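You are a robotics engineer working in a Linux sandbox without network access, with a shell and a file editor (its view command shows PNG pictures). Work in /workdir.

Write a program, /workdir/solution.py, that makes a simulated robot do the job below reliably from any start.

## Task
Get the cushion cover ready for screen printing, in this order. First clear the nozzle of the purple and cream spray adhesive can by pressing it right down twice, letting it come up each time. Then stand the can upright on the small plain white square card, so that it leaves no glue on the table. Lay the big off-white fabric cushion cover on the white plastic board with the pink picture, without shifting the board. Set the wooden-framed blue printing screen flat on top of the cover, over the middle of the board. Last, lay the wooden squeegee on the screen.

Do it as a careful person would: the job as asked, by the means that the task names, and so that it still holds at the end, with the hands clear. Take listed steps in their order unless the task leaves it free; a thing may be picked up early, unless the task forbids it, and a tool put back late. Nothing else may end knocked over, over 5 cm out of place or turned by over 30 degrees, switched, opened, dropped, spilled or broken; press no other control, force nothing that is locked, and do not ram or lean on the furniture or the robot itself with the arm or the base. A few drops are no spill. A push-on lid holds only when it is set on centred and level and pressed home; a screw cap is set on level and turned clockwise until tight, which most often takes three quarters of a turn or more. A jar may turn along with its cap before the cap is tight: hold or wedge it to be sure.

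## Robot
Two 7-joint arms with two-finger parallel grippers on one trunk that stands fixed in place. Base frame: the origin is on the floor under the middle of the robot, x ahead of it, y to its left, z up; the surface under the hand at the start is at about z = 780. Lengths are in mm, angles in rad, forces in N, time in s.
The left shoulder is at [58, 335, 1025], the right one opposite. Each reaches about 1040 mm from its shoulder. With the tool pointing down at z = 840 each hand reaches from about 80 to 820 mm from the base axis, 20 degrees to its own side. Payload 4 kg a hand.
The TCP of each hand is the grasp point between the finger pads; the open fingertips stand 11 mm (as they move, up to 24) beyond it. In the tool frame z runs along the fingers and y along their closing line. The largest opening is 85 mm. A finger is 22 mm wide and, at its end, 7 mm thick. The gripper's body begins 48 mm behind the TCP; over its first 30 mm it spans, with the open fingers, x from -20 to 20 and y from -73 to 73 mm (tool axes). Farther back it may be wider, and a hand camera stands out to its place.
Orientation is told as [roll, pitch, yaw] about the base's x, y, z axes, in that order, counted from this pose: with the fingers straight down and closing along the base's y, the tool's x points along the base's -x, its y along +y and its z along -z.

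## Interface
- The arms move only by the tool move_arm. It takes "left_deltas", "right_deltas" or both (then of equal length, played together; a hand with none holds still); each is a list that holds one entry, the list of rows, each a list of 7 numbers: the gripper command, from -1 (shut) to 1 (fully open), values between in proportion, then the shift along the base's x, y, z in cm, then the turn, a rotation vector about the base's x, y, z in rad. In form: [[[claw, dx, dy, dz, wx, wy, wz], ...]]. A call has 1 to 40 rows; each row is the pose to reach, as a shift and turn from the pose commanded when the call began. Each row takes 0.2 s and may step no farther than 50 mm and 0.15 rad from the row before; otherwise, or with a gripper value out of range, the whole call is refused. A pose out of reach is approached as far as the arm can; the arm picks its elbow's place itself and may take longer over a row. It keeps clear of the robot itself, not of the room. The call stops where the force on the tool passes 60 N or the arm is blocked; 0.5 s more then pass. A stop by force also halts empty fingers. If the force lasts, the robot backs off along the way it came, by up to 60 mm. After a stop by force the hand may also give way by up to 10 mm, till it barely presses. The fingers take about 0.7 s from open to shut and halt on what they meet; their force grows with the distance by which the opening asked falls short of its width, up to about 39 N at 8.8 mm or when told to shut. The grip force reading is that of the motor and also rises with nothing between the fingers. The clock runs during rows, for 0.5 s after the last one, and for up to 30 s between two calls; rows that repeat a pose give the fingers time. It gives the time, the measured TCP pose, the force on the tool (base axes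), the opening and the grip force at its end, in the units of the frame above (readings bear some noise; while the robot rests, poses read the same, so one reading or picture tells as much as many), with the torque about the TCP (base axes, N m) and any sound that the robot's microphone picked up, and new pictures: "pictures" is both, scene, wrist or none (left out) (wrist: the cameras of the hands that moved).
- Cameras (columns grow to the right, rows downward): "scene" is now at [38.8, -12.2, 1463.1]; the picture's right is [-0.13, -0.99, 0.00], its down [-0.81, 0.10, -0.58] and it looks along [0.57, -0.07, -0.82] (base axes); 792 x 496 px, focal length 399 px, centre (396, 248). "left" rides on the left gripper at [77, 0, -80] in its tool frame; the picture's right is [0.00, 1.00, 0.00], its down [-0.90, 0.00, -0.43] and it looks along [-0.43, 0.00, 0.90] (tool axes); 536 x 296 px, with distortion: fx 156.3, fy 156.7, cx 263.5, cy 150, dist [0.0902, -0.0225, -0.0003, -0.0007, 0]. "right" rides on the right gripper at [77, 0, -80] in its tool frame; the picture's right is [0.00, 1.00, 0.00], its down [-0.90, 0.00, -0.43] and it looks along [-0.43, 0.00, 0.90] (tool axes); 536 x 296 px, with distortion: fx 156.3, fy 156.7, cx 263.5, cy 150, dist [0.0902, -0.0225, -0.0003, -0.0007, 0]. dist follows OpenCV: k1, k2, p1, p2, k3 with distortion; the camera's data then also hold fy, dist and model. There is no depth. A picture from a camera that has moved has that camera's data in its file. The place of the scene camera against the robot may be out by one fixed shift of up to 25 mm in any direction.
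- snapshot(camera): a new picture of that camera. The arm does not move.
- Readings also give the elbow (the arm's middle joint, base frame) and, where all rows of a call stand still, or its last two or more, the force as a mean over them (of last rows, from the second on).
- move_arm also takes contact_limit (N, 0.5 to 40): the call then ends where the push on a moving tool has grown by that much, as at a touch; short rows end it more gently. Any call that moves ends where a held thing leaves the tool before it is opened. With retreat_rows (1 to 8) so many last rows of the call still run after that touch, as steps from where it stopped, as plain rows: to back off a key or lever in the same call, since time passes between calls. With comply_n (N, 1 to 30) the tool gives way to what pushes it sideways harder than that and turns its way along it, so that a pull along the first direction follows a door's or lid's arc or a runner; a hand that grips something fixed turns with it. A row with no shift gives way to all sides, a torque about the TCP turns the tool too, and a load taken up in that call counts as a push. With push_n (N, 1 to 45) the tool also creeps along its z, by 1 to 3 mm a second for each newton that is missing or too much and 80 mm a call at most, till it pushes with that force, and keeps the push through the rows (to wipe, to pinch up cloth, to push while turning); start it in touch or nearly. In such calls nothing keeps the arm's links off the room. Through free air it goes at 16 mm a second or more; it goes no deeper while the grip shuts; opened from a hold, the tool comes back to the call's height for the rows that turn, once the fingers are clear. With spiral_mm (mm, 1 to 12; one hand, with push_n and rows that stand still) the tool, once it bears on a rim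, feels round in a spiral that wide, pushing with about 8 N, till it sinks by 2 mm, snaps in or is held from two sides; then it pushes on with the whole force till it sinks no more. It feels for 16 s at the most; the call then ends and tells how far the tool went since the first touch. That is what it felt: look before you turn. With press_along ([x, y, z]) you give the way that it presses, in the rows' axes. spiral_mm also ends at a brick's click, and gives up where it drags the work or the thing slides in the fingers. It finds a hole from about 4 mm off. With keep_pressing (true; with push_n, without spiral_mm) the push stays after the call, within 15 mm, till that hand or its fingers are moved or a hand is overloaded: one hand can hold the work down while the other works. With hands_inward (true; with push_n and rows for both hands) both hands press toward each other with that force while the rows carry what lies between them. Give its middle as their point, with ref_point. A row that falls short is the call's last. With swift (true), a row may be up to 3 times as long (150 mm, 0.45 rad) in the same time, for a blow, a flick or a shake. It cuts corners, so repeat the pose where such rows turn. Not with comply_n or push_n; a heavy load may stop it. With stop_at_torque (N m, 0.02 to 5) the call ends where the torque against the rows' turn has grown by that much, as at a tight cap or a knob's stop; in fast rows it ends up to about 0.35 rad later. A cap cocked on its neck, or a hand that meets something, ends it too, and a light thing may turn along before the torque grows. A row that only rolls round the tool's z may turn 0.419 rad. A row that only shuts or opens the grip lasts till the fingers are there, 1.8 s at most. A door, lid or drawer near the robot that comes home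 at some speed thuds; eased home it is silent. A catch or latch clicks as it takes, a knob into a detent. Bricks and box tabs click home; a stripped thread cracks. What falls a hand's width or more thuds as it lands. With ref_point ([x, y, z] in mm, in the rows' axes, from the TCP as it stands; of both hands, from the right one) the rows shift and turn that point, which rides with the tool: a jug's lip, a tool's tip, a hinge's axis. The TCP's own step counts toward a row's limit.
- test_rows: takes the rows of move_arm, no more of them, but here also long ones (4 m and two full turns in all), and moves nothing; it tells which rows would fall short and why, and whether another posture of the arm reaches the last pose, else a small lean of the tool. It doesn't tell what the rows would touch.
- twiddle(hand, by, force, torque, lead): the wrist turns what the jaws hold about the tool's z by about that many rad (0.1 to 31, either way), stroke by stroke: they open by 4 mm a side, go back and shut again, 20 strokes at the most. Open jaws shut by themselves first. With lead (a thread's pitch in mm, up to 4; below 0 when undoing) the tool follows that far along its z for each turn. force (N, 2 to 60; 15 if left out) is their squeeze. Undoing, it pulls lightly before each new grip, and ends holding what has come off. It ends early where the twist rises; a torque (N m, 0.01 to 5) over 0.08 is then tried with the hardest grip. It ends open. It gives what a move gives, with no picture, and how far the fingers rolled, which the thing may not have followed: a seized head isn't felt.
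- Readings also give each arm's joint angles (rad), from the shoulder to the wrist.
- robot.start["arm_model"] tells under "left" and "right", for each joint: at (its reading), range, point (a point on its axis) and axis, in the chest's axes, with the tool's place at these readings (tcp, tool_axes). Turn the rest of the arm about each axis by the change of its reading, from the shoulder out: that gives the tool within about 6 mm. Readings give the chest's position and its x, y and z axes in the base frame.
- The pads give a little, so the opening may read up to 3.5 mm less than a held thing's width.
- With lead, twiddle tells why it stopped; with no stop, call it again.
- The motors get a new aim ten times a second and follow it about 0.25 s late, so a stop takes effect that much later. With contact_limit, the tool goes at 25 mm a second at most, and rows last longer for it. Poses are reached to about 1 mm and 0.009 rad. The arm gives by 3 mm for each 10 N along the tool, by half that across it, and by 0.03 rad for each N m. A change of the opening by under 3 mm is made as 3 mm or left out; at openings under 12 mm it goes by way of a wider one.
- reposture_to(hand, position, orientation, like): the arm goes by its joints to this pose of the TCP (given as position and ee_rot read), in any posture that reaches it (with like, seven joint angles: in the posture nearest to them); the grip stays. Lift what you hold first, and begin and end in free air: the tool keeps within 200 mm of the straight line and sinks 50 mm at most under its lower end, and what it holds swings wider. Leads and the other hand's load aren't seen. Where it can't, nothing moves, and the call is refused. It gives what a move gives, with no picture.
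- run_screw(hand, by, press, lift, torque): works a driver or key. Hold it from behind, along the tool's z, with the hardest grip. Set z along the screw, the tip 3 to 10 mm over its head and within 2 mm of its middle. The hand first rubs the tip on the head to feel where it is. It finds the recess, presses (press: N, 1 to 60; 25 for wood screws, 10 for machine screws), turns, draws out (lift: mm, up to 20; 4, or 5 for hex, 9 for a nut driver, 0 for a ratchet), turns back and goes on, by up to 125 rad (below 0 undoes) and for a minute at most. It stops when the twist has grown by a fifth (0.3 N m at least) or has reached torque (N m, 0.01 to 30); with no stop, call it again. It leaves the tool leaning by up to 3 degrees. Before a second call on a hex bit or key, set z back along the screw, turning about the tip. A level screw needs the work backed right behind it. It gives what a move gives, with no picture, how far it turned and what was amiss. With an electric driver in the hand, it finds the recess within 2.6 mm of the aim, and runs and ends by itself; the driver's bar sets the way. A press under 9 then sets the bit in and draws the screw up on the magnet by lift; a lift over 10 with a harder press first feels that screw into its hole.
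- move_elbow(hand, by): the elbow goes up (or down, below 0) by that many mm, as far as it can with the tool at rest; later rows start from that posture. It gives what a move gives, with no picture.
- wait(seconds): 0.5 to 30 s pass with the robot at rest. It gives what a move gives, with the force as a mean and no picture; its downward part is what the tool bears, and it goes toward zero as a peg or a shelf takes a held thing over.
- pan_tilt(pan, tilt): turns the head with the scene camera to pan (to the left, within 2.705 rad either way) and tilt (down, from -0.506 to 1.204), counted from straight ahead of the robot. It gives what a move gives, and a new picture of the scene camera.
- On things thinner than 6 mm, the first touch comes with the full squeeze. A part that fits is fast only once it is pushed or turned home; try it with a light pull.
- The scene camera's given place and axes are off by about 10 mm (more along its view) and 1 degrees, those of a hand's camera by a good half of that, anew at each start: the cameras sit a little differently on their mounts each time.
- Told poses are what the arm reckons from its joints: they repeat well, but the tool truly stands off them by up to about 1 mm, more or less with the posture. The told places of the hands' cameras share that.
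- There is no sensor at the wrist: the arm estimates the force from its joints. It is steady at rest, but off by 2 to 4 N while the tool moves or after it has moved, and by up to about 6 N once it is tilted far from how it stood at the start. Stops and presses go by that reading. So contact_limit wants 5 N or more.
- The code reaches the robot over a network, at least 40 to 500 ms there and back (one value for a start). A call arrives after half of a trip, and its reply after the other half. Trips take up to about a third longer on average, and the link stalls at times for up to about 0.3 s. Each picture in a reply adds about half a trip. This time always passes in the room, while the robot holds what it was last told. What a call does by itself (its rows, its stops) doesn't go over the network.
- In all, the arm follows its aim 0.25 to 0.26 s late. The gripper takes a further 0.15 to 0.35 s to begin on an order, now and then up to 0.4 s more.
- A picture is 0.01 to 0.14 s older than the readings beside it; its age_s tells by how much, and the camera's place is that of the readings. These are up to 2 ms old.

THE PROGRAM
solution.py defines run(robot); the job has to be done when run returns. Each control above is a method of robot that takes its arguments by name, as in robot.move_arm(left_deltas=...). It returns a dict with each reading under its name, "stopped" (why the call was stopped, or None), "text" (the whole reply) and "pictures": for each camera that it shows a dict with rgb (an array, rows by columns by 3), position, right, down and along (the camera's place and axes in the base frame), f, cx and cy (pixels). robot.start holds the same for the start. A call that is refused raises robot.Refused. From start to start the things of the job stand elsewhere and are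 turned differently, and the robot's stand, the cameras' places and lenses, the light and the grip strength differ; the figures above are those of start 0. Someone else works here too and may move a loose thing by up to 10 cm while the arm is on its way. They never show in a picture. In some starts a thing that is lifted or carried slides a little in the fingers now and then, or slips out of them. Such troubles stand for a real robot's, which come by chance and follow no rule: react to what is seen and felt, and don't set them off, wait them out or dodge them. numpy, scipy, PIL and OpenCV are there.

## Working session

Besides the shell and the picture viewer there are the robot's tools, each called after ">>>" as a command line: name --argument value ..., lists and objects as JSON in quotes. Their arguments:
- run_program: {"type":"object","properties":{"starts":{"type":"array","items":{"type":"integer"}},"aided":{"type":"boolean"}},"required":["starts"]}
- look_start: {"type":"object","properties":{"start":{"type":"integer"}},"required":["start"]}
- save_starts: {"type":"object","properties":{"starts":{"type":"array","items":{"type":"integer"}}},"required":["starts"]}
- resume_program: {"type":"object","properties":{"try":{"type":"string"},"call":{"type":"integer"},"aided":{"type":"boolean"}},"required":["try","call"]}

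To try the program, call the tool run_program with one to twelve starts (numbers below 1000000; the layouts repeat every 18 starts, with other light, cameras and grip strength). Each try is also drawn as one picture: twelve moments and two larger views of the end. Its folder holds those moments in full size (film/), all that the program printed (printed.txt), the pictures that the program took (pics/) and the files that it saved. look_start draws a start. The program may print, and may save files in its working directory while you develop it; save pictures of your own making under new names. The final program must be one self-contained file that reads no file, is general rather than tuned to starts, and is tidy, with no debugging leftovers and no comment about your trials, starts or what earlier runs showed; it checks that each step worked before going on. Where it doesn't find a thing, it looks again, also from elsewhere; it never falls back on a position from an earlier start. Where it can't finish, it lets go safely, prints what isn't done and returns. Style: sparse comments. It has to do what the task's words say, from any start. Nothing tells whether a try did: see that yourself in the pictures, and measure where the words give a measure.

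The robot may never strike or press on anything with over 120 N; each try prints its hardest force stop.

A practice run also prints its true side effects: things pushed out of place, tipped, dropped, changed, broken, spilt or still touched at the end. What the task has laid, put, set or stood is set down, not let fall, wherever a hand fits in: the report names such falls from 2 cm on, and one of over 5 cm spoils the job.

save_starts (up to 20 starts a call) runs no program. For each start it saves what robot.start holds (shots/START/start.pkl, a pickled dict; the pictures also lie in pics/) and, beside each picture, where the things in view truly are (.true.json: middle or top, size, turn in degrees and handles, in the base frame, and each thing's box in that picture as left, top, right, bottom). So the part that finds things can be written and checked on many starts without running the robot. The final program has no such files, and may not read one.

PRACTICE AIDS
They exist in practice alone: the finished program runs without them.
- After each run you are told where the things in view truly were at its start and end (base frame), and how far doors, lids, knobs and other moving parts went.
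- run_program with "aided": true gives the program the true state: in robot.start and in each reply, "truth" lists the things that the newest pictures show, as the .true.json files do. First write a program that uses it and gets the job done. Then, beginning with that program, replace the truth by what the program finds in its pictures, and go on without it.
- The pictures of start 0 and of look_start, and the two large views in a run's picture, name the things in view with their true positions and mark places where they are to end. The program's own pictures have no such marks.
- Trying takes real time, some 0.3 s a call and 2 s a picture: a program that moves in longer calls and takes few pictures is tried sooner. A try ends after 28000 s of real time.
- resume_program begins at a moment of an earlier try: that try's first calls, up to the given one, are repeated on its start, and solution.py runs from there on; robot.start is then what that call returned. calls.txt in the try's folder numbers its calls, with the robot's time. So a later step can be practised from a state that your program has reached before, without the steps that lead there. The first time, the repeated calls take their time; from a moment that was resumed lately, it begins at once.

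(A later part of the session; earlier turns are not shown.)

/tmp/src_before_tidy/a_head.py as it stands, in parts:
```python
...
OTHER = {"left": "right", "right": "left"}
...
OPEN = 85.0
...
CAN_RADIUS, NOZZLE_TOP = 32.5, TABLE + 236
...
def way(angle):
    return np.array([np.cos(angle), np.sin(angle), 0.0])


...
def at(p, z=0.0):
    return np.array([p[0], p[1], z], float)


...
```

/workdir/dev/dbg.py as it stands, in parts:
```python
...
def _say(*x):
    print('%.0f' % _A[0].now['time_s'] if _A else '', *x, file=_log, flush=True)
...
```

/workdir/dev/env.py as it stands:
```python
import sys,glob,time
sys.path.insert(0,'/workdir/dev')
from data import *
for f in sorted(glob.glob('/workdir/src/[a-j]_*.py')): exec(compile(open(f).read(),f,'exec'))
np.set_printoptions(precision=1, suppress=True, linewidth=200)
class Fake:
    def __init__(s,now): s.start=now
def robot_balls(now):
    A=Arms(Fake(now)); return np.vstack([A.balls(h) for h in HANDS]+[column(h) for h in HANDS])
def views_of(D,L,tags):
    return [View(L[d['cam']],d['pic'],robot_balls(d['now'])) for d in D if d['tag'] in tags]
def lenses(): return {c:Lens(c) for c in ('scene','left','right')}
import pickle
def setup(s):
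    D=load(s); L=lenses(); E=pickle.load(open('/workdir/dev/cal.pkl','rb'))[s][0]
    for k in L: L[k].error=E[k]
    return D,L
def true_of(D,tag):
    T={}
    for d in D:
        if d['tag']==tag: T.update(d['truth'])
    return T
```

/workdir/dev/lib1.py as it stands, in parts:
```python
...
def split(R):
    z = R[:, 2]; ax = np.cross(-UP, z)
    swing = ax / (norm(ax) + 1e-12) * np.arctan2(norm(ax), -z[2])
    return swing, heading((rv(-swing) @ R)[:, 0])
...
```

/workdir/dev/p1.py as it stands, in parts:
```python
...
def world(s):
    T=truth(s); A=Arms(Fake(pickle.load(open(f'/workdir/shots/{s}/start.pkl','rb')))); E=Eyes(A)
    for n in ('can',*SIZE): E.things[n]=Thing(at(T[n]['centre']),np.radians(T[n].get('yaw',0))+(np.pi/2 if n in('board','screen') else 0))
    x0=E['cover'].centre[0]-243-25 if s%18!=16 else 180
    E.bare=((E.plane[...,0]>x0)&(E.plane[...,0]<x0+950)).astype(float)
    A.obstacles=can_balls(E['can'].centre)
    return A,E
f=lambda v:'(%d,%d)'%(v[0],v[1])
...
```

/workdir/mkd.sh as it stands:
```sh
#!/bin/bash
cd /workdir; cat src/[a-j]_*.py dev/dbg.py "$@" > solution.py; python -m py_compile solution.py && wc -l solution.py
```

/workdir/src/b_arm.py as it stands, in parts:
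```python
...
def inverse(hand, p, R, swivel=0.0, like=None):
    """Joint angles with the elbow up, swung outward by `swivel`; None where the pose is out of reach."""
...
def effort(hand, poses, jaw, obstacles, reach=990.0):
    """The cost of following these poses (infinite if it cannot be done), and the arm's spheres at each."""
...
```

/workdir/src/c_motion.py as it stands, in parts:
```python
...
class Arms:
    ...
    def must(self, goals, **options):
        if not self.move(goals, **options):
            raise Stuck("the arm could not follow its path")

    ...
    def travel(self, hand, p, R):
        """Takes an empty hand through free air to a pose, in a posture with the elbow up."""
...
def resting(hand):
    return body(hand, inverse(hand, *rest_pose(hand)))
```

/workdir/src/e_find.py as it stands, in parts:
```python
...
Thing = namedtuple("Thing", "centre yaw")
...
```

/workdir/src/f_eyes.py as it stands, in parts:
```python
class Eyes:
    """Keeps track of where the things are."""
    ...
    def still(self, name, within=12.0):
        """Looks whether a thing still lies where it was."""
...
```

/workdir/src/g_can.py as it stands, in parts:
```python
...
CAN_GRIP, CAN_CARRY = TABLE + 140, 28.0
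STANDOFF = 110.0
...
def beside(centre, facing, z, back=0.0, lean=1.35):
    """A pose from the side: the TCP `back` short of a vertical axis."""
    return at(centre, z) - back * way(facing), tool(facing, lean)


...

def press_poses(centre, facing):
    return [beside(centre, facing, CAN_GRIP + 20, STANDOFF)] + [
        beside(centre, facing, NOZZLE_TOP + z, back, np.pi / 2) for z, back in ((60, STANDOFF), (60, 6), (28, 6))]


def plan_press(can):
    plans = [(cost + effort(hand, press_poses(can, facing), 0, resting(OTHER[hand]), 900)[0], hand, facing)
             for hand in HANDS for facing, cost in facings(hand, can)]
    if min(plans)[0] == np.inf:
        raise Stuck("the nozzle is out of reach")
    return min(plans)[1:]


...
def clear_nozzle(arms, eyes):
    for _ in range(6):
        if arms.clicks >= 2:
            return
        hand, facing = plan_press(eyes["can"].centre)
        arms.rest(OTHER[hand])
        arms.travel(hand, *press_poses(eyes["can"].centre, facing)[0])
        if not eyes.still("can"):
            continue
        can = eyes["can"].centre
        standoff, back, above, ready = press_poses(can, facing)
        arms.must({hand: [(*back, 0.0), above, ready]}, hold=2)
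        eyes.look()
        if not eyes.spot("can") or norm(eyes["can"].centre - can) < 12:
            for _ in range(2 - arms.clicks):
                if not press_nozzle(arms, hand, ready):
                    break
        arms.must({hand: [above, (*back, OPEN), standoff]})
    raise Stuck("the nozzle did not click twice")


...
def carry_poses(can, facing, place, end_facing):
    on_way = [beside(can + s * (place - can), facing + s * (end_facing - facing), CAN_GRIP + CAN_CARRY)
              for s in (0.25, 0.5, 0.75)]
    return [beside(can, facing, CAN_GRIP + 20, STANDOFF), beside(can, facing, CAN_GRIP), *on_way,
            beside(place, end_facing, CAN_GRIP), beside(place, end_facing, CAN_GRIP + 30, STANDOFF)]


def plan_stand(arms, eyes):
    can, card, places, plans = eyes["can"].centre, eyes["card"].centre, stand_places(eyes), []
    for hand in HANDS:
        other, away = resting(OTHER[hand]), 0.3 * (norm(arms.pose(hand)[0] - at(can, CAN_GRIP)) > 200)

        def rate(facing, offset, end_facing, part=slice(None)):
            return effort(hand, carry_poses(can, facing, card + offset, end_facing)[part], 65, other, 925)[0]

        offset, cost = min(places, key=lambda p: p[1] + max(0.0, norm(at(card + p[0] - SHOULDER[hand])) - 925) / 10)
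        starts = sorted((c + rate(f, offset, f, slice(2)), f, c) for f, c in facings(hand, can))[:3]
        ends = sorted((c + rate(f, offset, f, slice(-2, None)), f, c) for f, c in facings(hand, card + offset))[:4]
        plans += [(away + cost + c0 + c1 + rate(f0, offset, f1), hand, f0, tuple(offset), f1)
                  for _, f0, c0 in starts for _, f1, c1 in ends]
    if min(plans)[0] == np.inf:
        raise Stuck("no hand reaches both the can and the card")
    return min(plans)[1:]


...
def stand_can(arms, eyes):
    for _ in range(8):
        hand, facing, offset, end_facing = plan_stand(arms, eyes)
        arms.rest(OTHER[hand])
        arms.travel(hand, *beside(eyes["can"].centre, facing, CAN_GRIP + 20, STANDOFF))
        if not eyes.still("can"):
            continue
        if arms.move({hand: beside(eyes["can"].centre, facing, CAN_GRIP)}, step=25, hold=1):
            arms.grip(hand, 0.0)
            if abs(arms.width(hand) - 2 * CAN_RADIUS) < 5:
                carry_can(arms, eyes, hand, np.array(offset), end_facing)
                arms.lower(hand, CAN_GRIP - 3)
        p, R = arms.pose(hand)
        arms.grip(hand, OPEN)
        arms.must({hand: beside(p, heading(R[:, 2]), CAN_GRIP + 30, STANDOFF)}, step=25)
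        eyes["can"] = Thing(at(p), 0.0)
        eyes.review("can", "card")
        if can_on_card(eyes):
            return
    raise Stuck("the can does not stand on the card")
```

```bash
cd /workdir && python - <<'EOF'
def sub(p, *pairs):
    p='src/'+p; s=open(p).read()
    for a,b in pairs:
        assert s.count(a)==1,(p,a,s.count(a))
        s=s.replace(a,b)
    open(p,'w').write(s)
sub('g_can.py',
('''def press_poses(centre, facing):
    return [beside(centre, facing, CAN_GRIP + 20, STANDOFF)] + [
        beside(centre, facing, NOZZLE_TOP + z, back, np.pi / 2) for z, back in ((60, STANDOFF), (60, 6), (28, 6))]
''','''def aloft(centre, facing):
    """The pose to come to first: too high to meet the can, wherever it stands by then."""
    return beside(centre, facing, NOZZLE_TOP + 60, STANDOFF, np.pi / 2)


def press_poses(centre, facing):
    return [aloft(centre, facing)] + [beside(centre, facing, NOZZLE_TOP + z, 6, np.pi / 2) for z in (60, 28)]
'''),
('''        arms.travel(hand, *press_poses(eyes["can"].centre, facing)[0])
        if not eyes.still("can"):
            continue
        can = eyes["can"].centre
        standoff, back, above, ready = press_poses(can, facing)
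        arms.must({hand: [(*back, 0.0), above, ready]}, hold=2)
''','''        arms.travel(hand, *aloft(eyes["can"].centre, facing))
        if not eyes.still("can"):
            continue
        can = eyes["can"].centre
        back, above, ready = press_poses(can, facing)
        arms.must({hand: [(*back, 0.0), above, ready]}, hold=4)
'''),
('''        arms.must({hand: [above, (*back, OPEN), standoff]})
''','''        arms.must({hand: [above, (*back, OPEN)]}, hold=3)
'''),
('''    return [beside(can, facing, CAN_GRIP + 20, STANDOFF), beside(can, facing, CAN_GRIP), *on_way,
            beside''','''    return [aloft(can, facing), beside(can, facing, CAN_GRIP + 20, STANDOFF), beside(can, facing, CAN_GRIP), *on_way,
            beside'''),
('''at(can, CAN_GRIP)) > 200)''','''at(can, CAN_GRIP)) > 230)'''),
('''slice(2)), f, c)''','''slice(3)), f, c)'''),
('''        arms.travel(hand, *beside(eyes["can"].centre, facing, CAN_GRIP + 20, STANDOFF))
        if not eyes.still("can"):
            continue
''','''        arms.travel(hand, *aloft(eyes["can"].centre, facing))
        if not eyes.still("can"):
            continue
        arms.must({hand: beside(eyes["can"].centre, facing, CAN_GRIP + 20, STANDOFF)})
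        if not eyes.still("can"):
            continue
'''))
EOF
cat src/g_can.py | sed -n 1,75p; OMP_NUM_THREADS=1 python - <<'EOF'
import sys; sys.argv=['x']
exec(open('/workdir/dev/p1.py').read().split("if __name__")[0])
for s in range(18):
    A,E=world(s)
    h,a=plan_press(E['can'].centre); c=effort(h,press_poses(E['can'].centre,a),0,resting(OTHER[h]),900)[0]
    h2,a2,off,b=plan_stand(A,E); c2=effort(h2,carry_poses(E['can'].centre,a2,E['card'].centre+off,b),65,resting(OTHER[h2]),925)[0]
    q=[inverse(h2,*p) for p in carry_poses(E['can'].centre,a2,E['card'].centre+off,b)[:3]]
    q1=[inverse(h,*p) for p in press_poses(E['can'].centre,a)]
    print(s,h[0],'%.2f c%.2f'%(a,c),'wrist',q1[0][4:],q1[2][4:],'|',h2[0],'%.2f'%a2,f(off),'%.2f c%.2f'%(b,c2),'wrist',q[0][4:],q[1][4:],q[2][4:])
EOF
```

```text
# ---------------------------------------------------------------- the can

CAN_GRIP, CAN_CARRY = TABLE + 140, 28.0
STANDOFF = 110.0
FULL_PRESS = 17.0  # N; the nozzle clicks well before its stop


def beside(centre, facing, z, back=0.0, lean=1.35):
    """A pose from the side: the TCP `back` short of a vertical axis."""
    return at(centre, z) - back * way(facing), tool(facing, lean)


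def facings(hand, centre):
    """Ways to come at a point, each with a cost."""
    return [(heading(centre - SHOULDER[hand]) + turn, 0.6 * abs(turn)) for turn in np.arange(-6, 7) * 0.3]


def aloft(centre, facing):
    """The pose to come to first: too high to meet the can, wherever it stands by then."""
    return beside(centre, facing, NOZZLE_TOP + 60, STANDOFF, np.pi / 2)


def press_poses(centre, facing):
    return [aloft(centre, facing)] + [beside(centre, facing, NOZZLE_TOP + z, 6, np.pi / 2) for z in (60, 28)]


def plan_press(can):
    plans = [(cost + effort(hand, press_poses(can, facing), 0, resting(OTHER[hand]), 900)[0], hand, facing)
             for hand in HANDS for facing, cost in facings(hand, can)]
    if min(plans)[0] == np.inf:
        raise Stuck("the nozzle is out of reach")
    return min(plans)[1:]


def press_nozzle(arms, hand, ready):
    """Presses the nozzle to its stop and lets it come up; False if the fingers missed it."""
    idle = arms.push(hand)
    for depth in (15, 20):
        arms.move({hand: (at(ready[0], NOZZLE_TOP - depth), ready[1])}, step=5, hold=2, contact_limit=35)
        met = abs(arms.pose(hand)[0][2] - NOZZLE_TOP - 8) < 6
        if not met or arms.push(hand) - idle > FULL_PRESS:
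            break
    arms.must({hand: ready}, hold=2)
    return met


def clear_nozzle(arms, eyes):
    for _ in range(6):
        if arms.clicks >= 2:
            return
        hand, facing = plan_press(eyes["can"].centre)
        arms.rest(OTHER[hand])
        arms.travel(hand, *aloft(eyes["can"].centre, facing))
        if not eyes.still("can"):
            continue
        can = eyes["can"].centre
        back, above, ready = press_poses(can, facing)
        arms.must({hand: [(*back, 0.0), above, ready]}, hold=4)
        eyes.look()
        if not eyes.spot("can") or norm(eyes["can"].centre - can) < 12:
            for _ in range(2 - arms.clicks):
                if not press_nozzle(arms, hand, ready):
                    break
        arms.must({hand: [above, (*back, OPEN)]}, hold=3)
    raise Stuck("the nozzle did not click twice")


def stand_places(eyes):
    """Places on the card with costs: central, but out of the cover's way."""
    card, sweep = eyes["card"], cover_sweep(eyes)
    offsets = [np.zeros(3)] + [r * way(k * np.pi / 6) for r in (15, 28, 42) for k in range(12)]
    return [(offset, (norm(offset) / 30) ** 2 + max(0.0, 110 - distance_to(sweep, card.centre + offset)) / 12)
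            for offset in offsets]
0 l -0.37 c0.00 wrist [-0.  -1.2  0. ] [-0.  -1.1  0. ] | r 0.49 (-24,-13) 0.28 c1.00 wrist [-0.  -1.1  0. ] [-0. -1.  0.] [-0.  -0.8  0. ]
1 r 0.42 c0.00 wrist [ 0.  -1.2  0. ] [ 0. -1. -0.] | r 0.42 (-12,7) 0.22 c0.00 wrist [ 0.  -1.2  0. ] [-0.  -1.1  0. ] [-0.  -0.9  0. ]
2 l -0.47 c0.12 wrist [ 0.  -1.3  0. ] [ 0.  -1.1 -0. ] | r 0.45 (0,0) 0.16 c0.19 wrist [ 0.  -1.3  0. ] [ 0.  -1.2 -0. ] [ 0. -1.  0.]
3 r 0.55 c0.00 wrist [ 0.  -1.1 -0. ] [ 0. -1.  0.] | r 0.55 (-24,-13) 0.18 c0.00 wrist [ 0.  -1.1 -0. ] [ 0.  -1.1  0. ] [ 0.  -0.8  0. ]
4 r 0.61 c0.00 wrist [ 0.  -0.9 -0. ] [ 0.  -0.7 -0. ] | r 0.61 (0,0) 0.41 c0.00 wrist [ 0.  -0.9 -0. ] [ 0.  -0.8 -0. ] [ 0.  -0.6 -0. ]
5 l -0.21 c0.00 wrist [-0.  -1.1  0. ] [-0.  -0.9  0. ] | r 0.54 (-36,-20) 0.29 c2.46 wrist [-0.  -0.8  0. ] [-0.  -0.7 -0. ] [-0.  -0.4 -0. ]
6 l -0.07 c0.00 wrist [-0.  -1.2  0. ] [-0. -1. -0.] | l -0.07 (0,0) -0.49 c0.00 wrist [-0.  -1.2  0. ] [ 0.  -1.1 -0. ] [ 0.  -0.9 -0. ]
7 r 0.63 c0.00 wrist [ 0. -1. -0.] [ 0.  -0.8 -0. ] | l -0.51 (0,0) -0.30 c0.02 wrist [ 0.7 -1.3 -0.2] [ 0.7 -1.2 -0.1] [ 0.6 -1.  -0.2]
8 l -0.45 c0.00 wrist [-0.  -1.2  0. ] [ 0.  -1.1  0. ] | r 0.45 (0,0) -0.10 c0.00 wrist [-0.  -1.2  0. ] [-0.  -1.2  0. ] [-0.  -0.9  0. ]
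9 l -0.24 c0.00 wrist [ 0.  -1.2 -0. ] [ 0. -1. -0.] | r 0.57 (0,0) 0.26 c0.00 wrist [-0.  -0.9  0. ] [-0.  -0.9  0. ] [-0.  -0.6  0. ]
10 l -0.29 c0.00 wrist [-0.  -0.9 -0. ] [ 0.  -0.7 -0. ] | l -0.29 (42,0) -0.48 c0.00 wrist [-0.  -0.9 -0. ] [-0.  -0.8  0. ] [ 0.  -0.6  0. ]
11 r 0.59 c0.00 wrist [ 0. -1. -0.] [-0.  -0.8  0. ] | r 0.59 (0,0) 0.21 c0.00 wrist [ 0. -1. -0.] [ 0.  -0.9  0. ] [ 0.  -0.6 -0. ]
12 l -0.53 c0.00 wrist [ 0.  -1.1 -0. ] [ 0.  -0.9 -0. ] | r 0.33 (-42,0) 0.25 c1.19 wrist [ 0.  -1.3 -0. ] [-0.  -1.2  0. ] [-0. -1. -0.]
13 l -0.28 c0.00 wrist [-0.  -1.2  0. ] [-0.  -1.1  0. ] | r 0.55 (-36,-20) 0.32 c3.41 wrist [-0. -1.  0.] [-0.  -0.9  0. ] [ 0.  -0.7  0. ]
14 l -0.22 c0.00 wrist [-0.  -0.9  0. ] [-0.  -0.7 -0. ] | l -0.22 (-12,7) -0.42 c0.26 wrist [-0.  -0.9  0. ] [ 0.  -0.8 -0. ] [ 0.  -0.6 -0. ]
15 r 0.36 c0.00 wrist [ 0.  -1.2 -0. ] [ 0.  -1.1 -0. ] | r 0.36 (-28,0) 0.08 c0.00 wrist [ 0.  -1.2 -0. ] [-0.  -1.2  0. ] [-0.  -0.9  0. ]
16 l -1.32 c0.05 wrist [ 1.3 -1.4 -0.4] [ 1.1 -1.3 -0.4] | l -1.32 (0,0) -1.84 c0.04 wrist [ 1.3 -1.4 -0.4] [ 1.3 -1.3 -0.3] [ 1.1 -1.2 -0.3]
17 l -0.42 c0.00 wrist [ 0.  -1.1  0. ] [-0.  -0.9  0. ] | r 0.39 (0,0) 0.17 c0.00 wrist [ 0.  -1.1 -0. ] [-0. -1. -0.] [-0.  -0.8 -0. ]
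```

```bash
cd /workdir && cat > dev/moved.py <<'EOF'


_rng, _seen = [], set()
def _corrupt(eyes, name, tag, turn=0.3):
    if (name, tag) in _seen: return
    _seen.add((name, tag))
    if not _rng: _rng.append(np.random.default_rng(int(abs(eyes.arms.robot.start["pictures"]["scene"]["rgb"].sum()))))
    r = _rng[0]
    d = r.uniform(40, 100) * way(r.uniform(0, 6.283))
    eyes[name] = Thing(eyes[name].centre + d, eyes[name].yaw + (name != "can") * r.uniform(-turn, turn))
    _say('NOTE corrupt', name, tag, d)

_survey, _stand, _move, _room = Eyes.survey, plan_stand, plan_move, make_room
def _sv(eyes): _survey(eyes); _corrupt(eyes, "can", 0)
Eyes.survey = _sv
def plan_stand(arms, eyes):
    _corrupt(eyes, "can", 1); _corrupt(eyes, "card", 1)
    return _stand(arms, eyes)
def plan_move(arms, eyes, name, goals, banned):
    _corrupt(eyes, name, len(goals) == 24)
    return _move(arms, eyes, name, goals, banned)
def make_room(arms, eyes):
    r = _room(arms, eyes)
    if not r: _corrupt(eyes, "cover", 0, 0.05)
    return r
EOF
./mkd.sh dev/moved.py
```

```text
1638 solution.py
```

>>> run_program --starts '[414,417,422,423,426,430,419,424]'

```text
start 414: the program ran to its end; ended at 323 s after 230 calls; force stops 0; side effects: none; picture: runs/028_start414/film.png
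truly, at the start (base frame, mm): spray nozzle middle [784.0, 55.0, 1009.0], slid to -0.0 (shut 0.0, open 3.0); spray adhesive can middle [784.0, 55.0, 888.0], turned -113.0 degrees; test card middle [983.0, -60.0, 781.0], turned 106.0 degrees; calico cushion cover middle [483.0, -464.0, 781.0], its own corners [[726.0, -703.0, 782.0], [727.0, -233.0, 781.0], [240.0, -233.0, 782.0], [239.0, -700.0, 782.0]], 100% lying open; plastic board middle [446.0, -48.0, 781.0], turned -101.0 degrees; printing screen middle [399.0, 346.0, 791.0], turned -1.0 degrees; squeegee middle [690.0, 244.0, 791.0], turned 90.0 degrees
truly, at the end (base frame, mm): spray nozzle middle [950.0, -39.0, 1010.0], slid to -0.0 (shut 0.0, open 3.0); spray adhesive can middle [950.0, -39.0, 890.0], turned -110.0 degrees; test card middle [983.0, -60.0, 781.0], turned 106.0 degrees; calico cushion cover middle [463.0, -31.0, 782.0], its own corners [[710.0, -266.0, 781.0], [691.0, 181.0, 781.0], [232.0, 190.0, 781.0], [223.0, -270.0, 783.0]], 100% lying open; printing screen middle [445.0, -50.0, 795.0], turned 79.0 degrees; squeegee middle [446.0, -51.0, 796.0], turned 94.0 degrees
truly, parts that move: spray nozzle slides from 0 (shut) to 3 (open) mm: -0 at the start, -0 to 3 on the way, -0 at the end
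solution.py:387: UserWarning: Gimbal lock detected. Setting third angle to zero since it is not possible to uniquely determine all angles.
  self.swing(hand, q)

start 417: the program ran to its end; ended at 1111 s after 1015 calls; force stops 0; side effects: none; picture: runs/028_start417/film.png
truly, at the start (base frame, mm): spray nozzle middle [750.0, 95.0, 1009.0], slid to -0.0 (shut 0.0, open 3.0); spray adhesive can middle [750.0, 95.0, 888.0], turned -80.0 degrees; test card middle [993.0, -157.0, 781.0], turned -12.0 degrees; calico cushion cover middle [433.0, -514.0, 781.0], its own corners [[676.0, -753.0, 782.0], [677.0, -283.0, 781.0], [190.0, -283.0, 782.0], [189.0, -750.0, 782.0]], 100% lying open; plastic board middle [353.0, -7.0, 781.0], turned 149.0 degrees; printing screen middle [374.0, 494.0, 791.0], turned -171.0 degrees; squeegee middle [640.0, 194.0, 791.0], turned 90.0 degrees
truly, at the end (base frame, mm): spray adhesive can middle [950.0, -157.0, 890.0], turned -97.0 degrees; test card middle [993.0, -157.0, 781.0], turned -12.0 degrees; calico cushion cover middle [361.0, 6.0, 781.0], its own corners [[603.0, -233.0, 782.0], [599.0, 223.0, 781.0], [154.0, 231.0, 745.0], [121.0, -225.0, 758.0]], 99% lying open; plastic board middle [353.0, -7.0, 781.0], turned 149.0 degrees; printing screen middle [348.0, 566.0, 791.0], turned 161.0 degrees; squeegee middle [734.0, 286.0, 791.0], turned 90.0 degrees
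truly, parts that move: spray nozzle slides from 0 (shut) to 3 (open) mm: -0 at the start, -0 to 3 on the way, -0 at the end
solution.py:387: UserWarning: Gimbal lock detected. Setting third angle to zero since it is not possible to uniquely determine all angles.
  self.swing(hand, q)
Trouble: the screen did not get to its place.
Trouble: the screen did not get to its place.
Trouble: the screen did not get to its place.
Trouble: the screen did not get to its place.
Not done: set the screen on the cover; lay the squeegee on the screen.

start 422: the program ran to its end; ended at 368 s after 217 calls; force stops 0; side effects: none; picture: runs/028_start422/film.png
truly, at the start (base frame, mm): spray nozzle middle [751.0, 1.0, 1009.0], slid to -0.0 (shut 0.0, open 3.0); spray adhesive can middle [751.0, 1.0, 888.0], turned 90.0 degrees; test card middle [850.0, -409.0, 781.0], turned -12.0 degrees; calico cushion cover middle [433.0, -414.0, 781.0], its own corners [[676.0, -653.0, 782.0], [677.0, -183.0, 781.0], [190.0, -183.0, 782.0], [189.0, -650.0, 782.0]], 100% lying open; plastic board middle [481.0, 14.0, 781.0], turned 91.0 degrees; printing screen middle [371.0, 547.0, 791.0], turned -84.0 degrees; squeegee middle [640.0, 294.0, 791.0], turned 90.0 degrees
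truly, at the end (base frame, mm): spray nozzle middle [851.0, -406.0, 1010.0], slid to -0.0 (shut 0.0, open 3.0); spray adhesive can middle [851.0, -406.0, 890.0], turned 61.0 degrees; test card middle [850.0, -409.0, 781.0], turned -12.0 degrees; calico cushion cover middle [473.0, 23.0, 782.0], its own corners [[713.0, -218.0, 782.0], [706.0, 241.0, 794.0], [258.0, 245.0, 789.0], [226.0, -208.0, 782.0]], 100% lying open; printing screen middle [482.0, 13.0, 795.0], turned -74.0 degrees; squeegee middle [486.0, 12.0, 796.0], turned 91.0 degrees
truly, parts that move: spray nozzle slides from 0 (shut) to 3 (open) mm: -0 at the start, -0 to 3 on the way, -0 at the end
solution.py:387: UserWarning: Gimbal lock detected. Setting third angle to zero since it is not possible to uniquely determine all angles.
  self.swing(hand, q)

start 423: the program ran to its end; ended at 324 s after 238 calls; force stops 0; side effects: none; picture: runs/028_start423/film.png
truly, at the start (base frame, mm): spray nozzle middle [814.0, 149.0, 1009.0], slid to -0.0 (shut 0.0, open 3.0); spray adhesive can middle [814.0, 149.0, 888.0], turned 68.0 degrees; test card middle [900.0, -113.0, 781.0], turned -21.0 degrees; calico cushion cover middle [483.0, -364.0, 781.0], its own corners [[726.0, -603.0, 782.0], [727.0, -133.0, 781.0], [241.0, -133.0, 782.0], [239.0, -600.0, 782.0]], 100% lying open; plastic board middle [529.0, 46.0, 781.0], turned 88.0 degrees; printing screen middle [389.0, 475.0, 791.0], turned 38.0 degrees; squeegee middle [690.0, 344.0, 791.0], turned 90.0 degrees
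truly, at the end (base frame, mm): spray nozzle middle [917.0, -112.0, 1010.0], slid to -0.0 (shut 0.0, open 3.0); spray adhesive can middle [917.0, -112.0, 890.0], turned 49.0 degrees; test card middle [900.0, -113.0, 781.0], turned -21.0 degrees; calico cushion cover middle [516.0, 49.0, 782.0], its own corners [[758.0, -190.0, 781.0], [745.0, 277.0, 782.0], [286.0, 277.0, 788.0], [271.0, -183.0, 788.0]], 100% lying open; printing screen middle [529.0, 47.0, 795.0], turned 89.0 degrees; squeegee middle [526.0, 44.0, 796.0], turned -1.0 degrees; masking tape roll middle [494.0, -679.0, 803.0], turned 110.0 degrees
truly, parts that move: spray nozzle slides from 0 (shut) to 3 (open) mm: -0 at the start, -0 to 3 on the way, -0 at the end
solution.py:387: UserWarning: Gimbal lock detected. Setting third angle to zero since it is not possible to uniquely determine all angles.
  self.swing(hand, q)

start 426: the program ran to its end; ended at 399 s after 227 calls; force stops 0; side effects: none; picture: runs/028_start426/film.png
truly, at the start (base frame, mm): spray nozzle middle [767.0, -87.0, 1009.0], slid to -0.0 (shut 0.0, open 3.0); spray adhesive can middle [767.0, -87.0, 888.0], turned 163.0 degrees; test card middle [1009.0, -97.0, 781.0], turned -24.0 degrees; calico cushion cover middle [483.0, -364.0, 781.0], its own corners [[726.0, -603.0, 782.0], [727.0, -133.0, 781.0], [240.0, -133.0, 782.0], [239.0, -600.0, 782.0]], 100% lying open; plastic board middle [496.0, 84.0, 781.0], turned 90.0 degrees; printing screen middle [416.0, 413.0, 791.0], turned 90.0 degrees; squeegee middle [690.0, 344.0, 791.0], turned 90.0 degrees
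truly, at the end (base frame, mm): spray adhesive can middle [964.0, -95.0, 890.0], turned 153.0 degrees; test card middle [1009.0, -97.0, 781.0], turned -24.0 degrees; calico cushion cover middle [493.0, 97.0, 783.0], its own corners [[738.0, -136.0, 782.0], [697.0, 321.0, 781.0], [280.0, 319.0, 782.0], [252.0, -136.0, 787.0]], 98% lying open; printing screen middle [500.0, 83.0, 795.0], turned 90.0 degrees; squeegee middle [500.0, 83.0, 796.0], turned 91.0 degrees; masking tape roll middle [493.0, -679.0, 803.0], turned 110.0 degrees
truly, parts that move: spray nozzle slides from 0 (shut) to 3 (open) mm: -0 at the start, -0 to 3 on the way, -0 at the end
solution.py:387: UserWarning: Gimbal lock detected. Setting third angle to zero since it is not possible to uniquely determine all angles.
  self.swing(hand, q)

start 430: the program ran to its end; ended at 325 s after 229 calls; force stops 0; side effects: none; picture: runs/028_start430/film.png
truly, at the start (base frame, mm): spray nozzle middle [561.0, -107.0, 1009.0], slid to -0.0 (shut 0.0, open 3.0); spray adhesive can middle [561.0, -107.0, 888.0], turned -6.0 degrees; test card middle [328.0, 132.0, 781.0], turned 30.0 degrees; calico cushion cover middle [867.0, 514.0, 781.0], its own corners [[624.0, 753.0, 782.0], [623.0, 283.0, 781.0], [1110.0, 283.0, 782.0], [1111.0, 750.0, 782.0]], 100% lying open; plastic board middle [905.0, 121.0, 781.0], turned 93.0 degrees; printing screen middle [947.0, -326.0, 791.0], turned 88.0 degrees; squeegee middle [660.0, -194.0, 791.0], turned -90.0 degrees
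truly, at the end (base frame, mm): spray nozzle middle [328.0, 133.0, 1010.0], slid to -0.0 (shut 0.0, open 3.0); spray adhesive can middle [328.0, 133.0, 890.0], turned 56.0 degrees; test card middle [328.0, 132.0, 781.0], turned 30.0 degrees; calico cushion cover middle [890.0, 119.0, 783.0], its own corners [[647.0, 353.0, 782.0], [707.0, -80.0, 781.0], [1098.0, -112.0, 782.0], [1134.0, 351.0, 786.0]], 96% lying open; printing screen middle [906.0, 125.0, 795.0], turned 92.0 degrees; squeegee middle [904.0, 120.0, 796.0], turned -58.0 degrees
truly, parts that move: spray nozzle slides from 0 (shut) to 3 (open) mm: -0 at the start, -0 to 3 on the way, -0 at the end
solution.py:387: UserWarning: Gimbal lock detected. Setting third angle to zero since it is not possible to uniquely determine all angles.
  self.swing(hand, q)

start 419: the program ran to its end; ended at 310 s after 230 calls; force stops 0; side effects: none; picture: runs/028_start419/film.png
truly, at the start (base frame, mm): spray nozzle middle [874.0, 157.0, 1009.0], slid to -0.0 (shut 0.0, open 3.0); spray adhesive can middle [874.0, 157.0, 888.0], turned 114.0 degrees; test card middle [987.0, -42.0, 781.0], turned -118.0 degrees; calico cushion cover middle [483.0, -414.0, 781.0], its own corners [[726.0, -653.0, 782.0], [727.0, -183.0, 781.0], [240.0, -183.0, 782.0], [239.0, -650.0, 782.0]], 100% lying open; plastic board middle [488.0, -16.0, 781.0], turned -94.0 degrees; printing screen middle [400.0, 568.0, 791.0], turned -23.0 degrees; squeegee middle [690.0, 294.0, 791.0], turned 90.0 degrees
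truly, at the end (base frame, mm): spray nozzle middle [954.0, -22.0, 1010.0], slid to -0.0 (shut 0.0, open 3.0); spray adhesive can middle [954.0, -22.0, 890.0], turned 109.0 degrees; test card middle [987.0, -42.0, 781.0], turned -118.0 degrees; calico cushion cover middle [484.0, -7.0, 782.0], its own corners [[727.0, -246.0, 782.0], [722.0, 216.0, 781.0], [250.0, 219.0, 789.0], [240.0, -243.0, 782.0]], 100% lying open; printing screen middle [490.0, -16.0, 795.0], turned -93.0 degrees; squeegee middle [492.0, -19.0, 796.0], turned 87.0 degrees; masking tape roll middle [493.0, -729.0, 803.0], turned 110.0 degrees
truly, parts that move: spray nozzle slides from 0 (shut) to 3 (open) mm: -0 at the start, -0 to -0 on the way, -0 at the end
solution.py:387: UserWarning: Gimbal lock detected. Setting third angle to zero since it is not possible to uniquely determine all angles.
  self.swing(hand, q)

start 424: the program ran to its end; ended at 323 s after 225 calls; force stops 0; side effects: none; picture: runs/028_start424/film.png
truly, at the start (base frame, mm): spray nozzle middle [920.0, 75.0, 1009.0], slid to -0.0 (shut 0.0, open 3.0); spray adhesive can middle [920.0, 75.0, 888.0], turned 165.0 degrees; test card middle [698.0, -25.0, 781.0], turned 0.0 degrees; calico cushion cover middle [433.0, -364.0, 781.0], its own corners [[676.0, -603.0, 782.0], [677.0, -133.0, 781.0], [190.0, -133.0, 781.0], [189.0, -600.0, 782.0]], 100% lying open; plastic board middle [336.0, 96.0, 781.0], turned 94.0 degrees; printing screen middle [396.0, 434.0, 791.0], turned 90.0 degrees; squeegee middle [640.0, 344.0, 791.0], turned 90.0 degrees
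truly, at the end (base frame, mm): spray nozzle middle [716.0, -26.0, 1010.0], slid to -0.0 (shut 0.0, open 3.0); spray adhesive can middle [716.0, -26.0, 890.0], turned 155.0 degrees; test card middle [698.0, -25.0, 781.0], turned -1.0 degrees; calico cushion cover middle [360.0, 102.0, 782.0], its own corners [[601.0, -138.0, 785.0], [593.0, 324.0, 781.0], [141.0, 327.0, 757.0], [119.0, -127.0, 759.0]], 100% lying open; printing screen middle [336.0, 96.0, 795.0], turned 94.0 degrees; squeegee middle [338.0, 95.0, 796.0], turned 94.0 degrees; masking tape roll middle [443.0, -679.0, 803.0], turned 110.0 degrees
truly, parts that move: spray nozzle slides from 0 (shut) to 3 (open) mm: -0 at the start, -0 to -0 on the way, -0 at the end
solution.py:387: UserWarning: Gimbal lock detected. Setting third angle to zero since it is not possible to uniquely determine all angles.
  self.swing(hand, q)
```

```bash
cd /workdir && n=$(grep -n "corrupt screen True" runs/028_start417/trace.txt | cut -d: -f1); sed -n "$((n-8)),$((n+75))p" runs/028_start417/trace.txt | cut -c1-190
```

```text
266   swing l[ 668.  210. 1035.] F[ 0. -2. -1.] w30.1 el1407 dq0.01 by0.63 in3.2 
269   swing l[ 519.  451. 1150.] F[ 0. -2. -2.] w30.1 el1445 dq0.08 by0.62 in2.5 
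271   play 3 l[ 520.  450. 1150.] F[ 1. -1. -2.] w85.1 el1445 err 0   g0
273   swing r[ 402. -220.  982.] F[-0. -0.  0.] w30.1 el1440 dq0.04 by0.57 in2.5 
275   swing r[ 520. -450. 1150.] F[-1. -2. -0.] w30.1 el1445 dq0.13 by0.60 in2.1 
278   play 3 r[ 520. -450. 1150.] F[-1. -2. -0.] w85.1 el1445 err 1   g0
278 search  -> (0.91 (364,3,0)) 
278 spot cover -> (359,3,0) 
278 NOTE corrupt screen True [74.  7.  0.]
278 plan_move  -> ((left (0 -135) 3.14 0 0.00) (352,-7,59)) 
282   swing l[577. 530. 920.] F[-0. -1. -0.] w85.1 el1352 dq0.01 by0.75 in4.0 
282 search  -> (0.63 (369,498,100)) 
282 spot screen -> (371,498,98) 
282 plan_move  -> ((left (0 -135) 0 0 0.00) (352,-7,59)) 
293   swing l[505. 516. 920.] F[-0. -0. -0.] w85.1 el1388 dq0.01 by3.07 in10.6 
293 search  -> (0.65 (371,498,95)) 
293 spot screen -> (372,498,97) 
293 reachable  -> True 
295   play 5 l[505. 515. 840.] F[-1. -0. -0.] w54.4 el1362 err 1   g0
297   play 7 l[506. 515. 806.] F[ 0. -0. -1.] w54.4 el1347 err 1   g0
297 lower left 805.13 -> True 
299   play 3 l[506. 515. 806.] F[ 0. -0. -1.] w28.1 el1347 err 0   g18
301   play 6 l[507. 515. 843.] F[ 1. -1. -5.] w29.5 el1363 err 0   g20
301 droop  -> 0.13 
304   play 8 l[506. 515. 809.] F[ 1. -0. -2.] w28.1 el1347 err 4 STOP stopped in row 8 (left hand): the force on the tool changed by as much  g18
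304 lower left 805.13 -> True 
306   play 3 l[506. 515. 809.] F[ 1. -1. -1.] w53.6 el1349 err 0   g0
307   play 5 l[506. 515. 924.] F[ 1. -1. -2.] w53.6 el1390 err 0   g0
307 search  -> (0.67 (373,498,95)) 
307 spot screen -> (371,498,97) 
307 plan_move  -> ((left (0 -135) 0 0 0.00) (352,-7,59)) 
309   play 1 l[506. 515. 920.] F[ 0. -1. -2.] w53.6 el1389 err 1   g0
309 search  -> (0.67 (371,498,95)) 
309 spot screen -> (371,498,97) 
309 reachable  -> True 
312   play 5 l[505. 514. 840.] F[-0. -1. -2.] w53.6 el1363 err 1   g0
314   play 7 l[505. 514. 805.] F[-1. -2. -0.] w53.6 el1347 err 0   g0
314 lower left 805.13 -> True 
315   play 3 l[505. 514. 806.] F[-0. -2. -0.] w28.1 el1347 err 0   g20
317   play 6 l[506. 514. 844.] F[ 1. -2. -5.] w30.1 el1364 err 1   g20
317 droop  -> 0.13 
320   play 8 l[505. 514. 809.] F[ 0. -2. -2.] w28.1 el1348 err 4 STOP stopped in row 8 (left hand): the force on the tool changed by as much  g20
320 lower left 805.13 -> True 
322   play 3 l[505. 514. 809.] F[ 1. -2. -1.] w53.6 el1349 err 0   g0
324   play 5 l[504. 514. 924.] F[-1. -2. -2.] w53.6 el1391 err 0   g0
324 search  -> (0.68 (371,498,95)) 
324 spot screen -> (370,499,96) 
324 plan_move  -> ((left (0 -135) 0 0 0.00) (352,-7,59)) 
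325   play 1 l[504. 514. 919.] F[-1. -2. -1.] w53.6 el1389 err 1   g0
325 search  -> (0.67 (370,499,95)) 
325 spot screen -> (370,499,96) 
325 reachable  -> True 
328   play 5 l[504. 515. 840.] F[ 0. -1.  0.] w53.6 el1364 err 1   g0
330   play 8 l[503. 514. 805.] F[ 1. -2. -1.] w53.6 el1348 err 1   g0
330 lower left 805.13 -> True 
332   play 3 l[504. 515. 806.] F[ 0. -2. -1.] w28.1 el1348 err 1   g20
334   play 6 l[505. 515. 842.] F[ 0. -1. -6.] w29.5 el1364 err 1   g20
334 droop  -> 0.13 
337   play 8 l[504. 514. 809.] F[-1. -1. -4.] w28.1 el1348 err 4 STOP stopped in row 8 (left hand): the force on the tool changed by as much  g20
337 lower left 805.13 -> True 
338   play 3 l[504. 514. 809.] F[-1. -1. -2.] w53.6 el1349 err 0   g0
340   play 5 l[504. 514. 924.] F[ 1. -1. -2.] w53.6 el1390 err 0   g0
340 search  -> (0.68 (371,501,95)) 
340 spot screen -> (369,501,95) 
340 plan_move  -> ((left (0 -135) 0 0 0.00) (352,-7,59)) 
342   play 1 l[503. 514. 920.] F[ 1. -1. -1.] w53.6 el1390 err 1   g0
342 search  -> (0.68 (369,501,95)) 
342 spot screen -> (369,501,95) 
342 reachable  -> True 
344   play 5 l[504. 513. 840.] F[ 1. -1. -1.] w53.6 el1364 err 1   g0
346   play 7 l[504. 513. 804.] F[-0. -1. -1.] w53.6 el1348 err 1   g0
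346 lower left 805.13 -> True 
348   play 3 l[504. 513. 805.] F[-1. -2. -0.] w28.1 el1348 err 1   g19
350   play 6 l[503. 514. 843.] F[-0. -1. -5.] w30.1 el1365 err 0   g20
350 droop  -> 0.13 
353   play 8 l[503. 514. 808.] F[ 0. -1. -3.] w28.1 el1348 err 3 STOP stopped in row 8 (left hand): the force on the tool changed by as much  g20
353 lower left 805.13 -> True 
355   play 3 l[503. 514. 809.] F[ 0. -1. -1.] w53.6 el1350 err 0   g0
356   play 5 l[504. 514. 924.] F[ 0. -1. -2.] w53.6 el1391 err 1   g0
356 search  -> (0.68 (369,501,95)) 
356 spot screen -> (368,502,95) 
356 plan_move  -> ((left (0 -135) 0 0 0.00) (352,-7,59)) 
358   play 1 l[502. 514. 919.] F[-0. -0. -1.] w53.6 el1390 err 1   g0
358 search  -> (0.68 (368,502,95)) 
```

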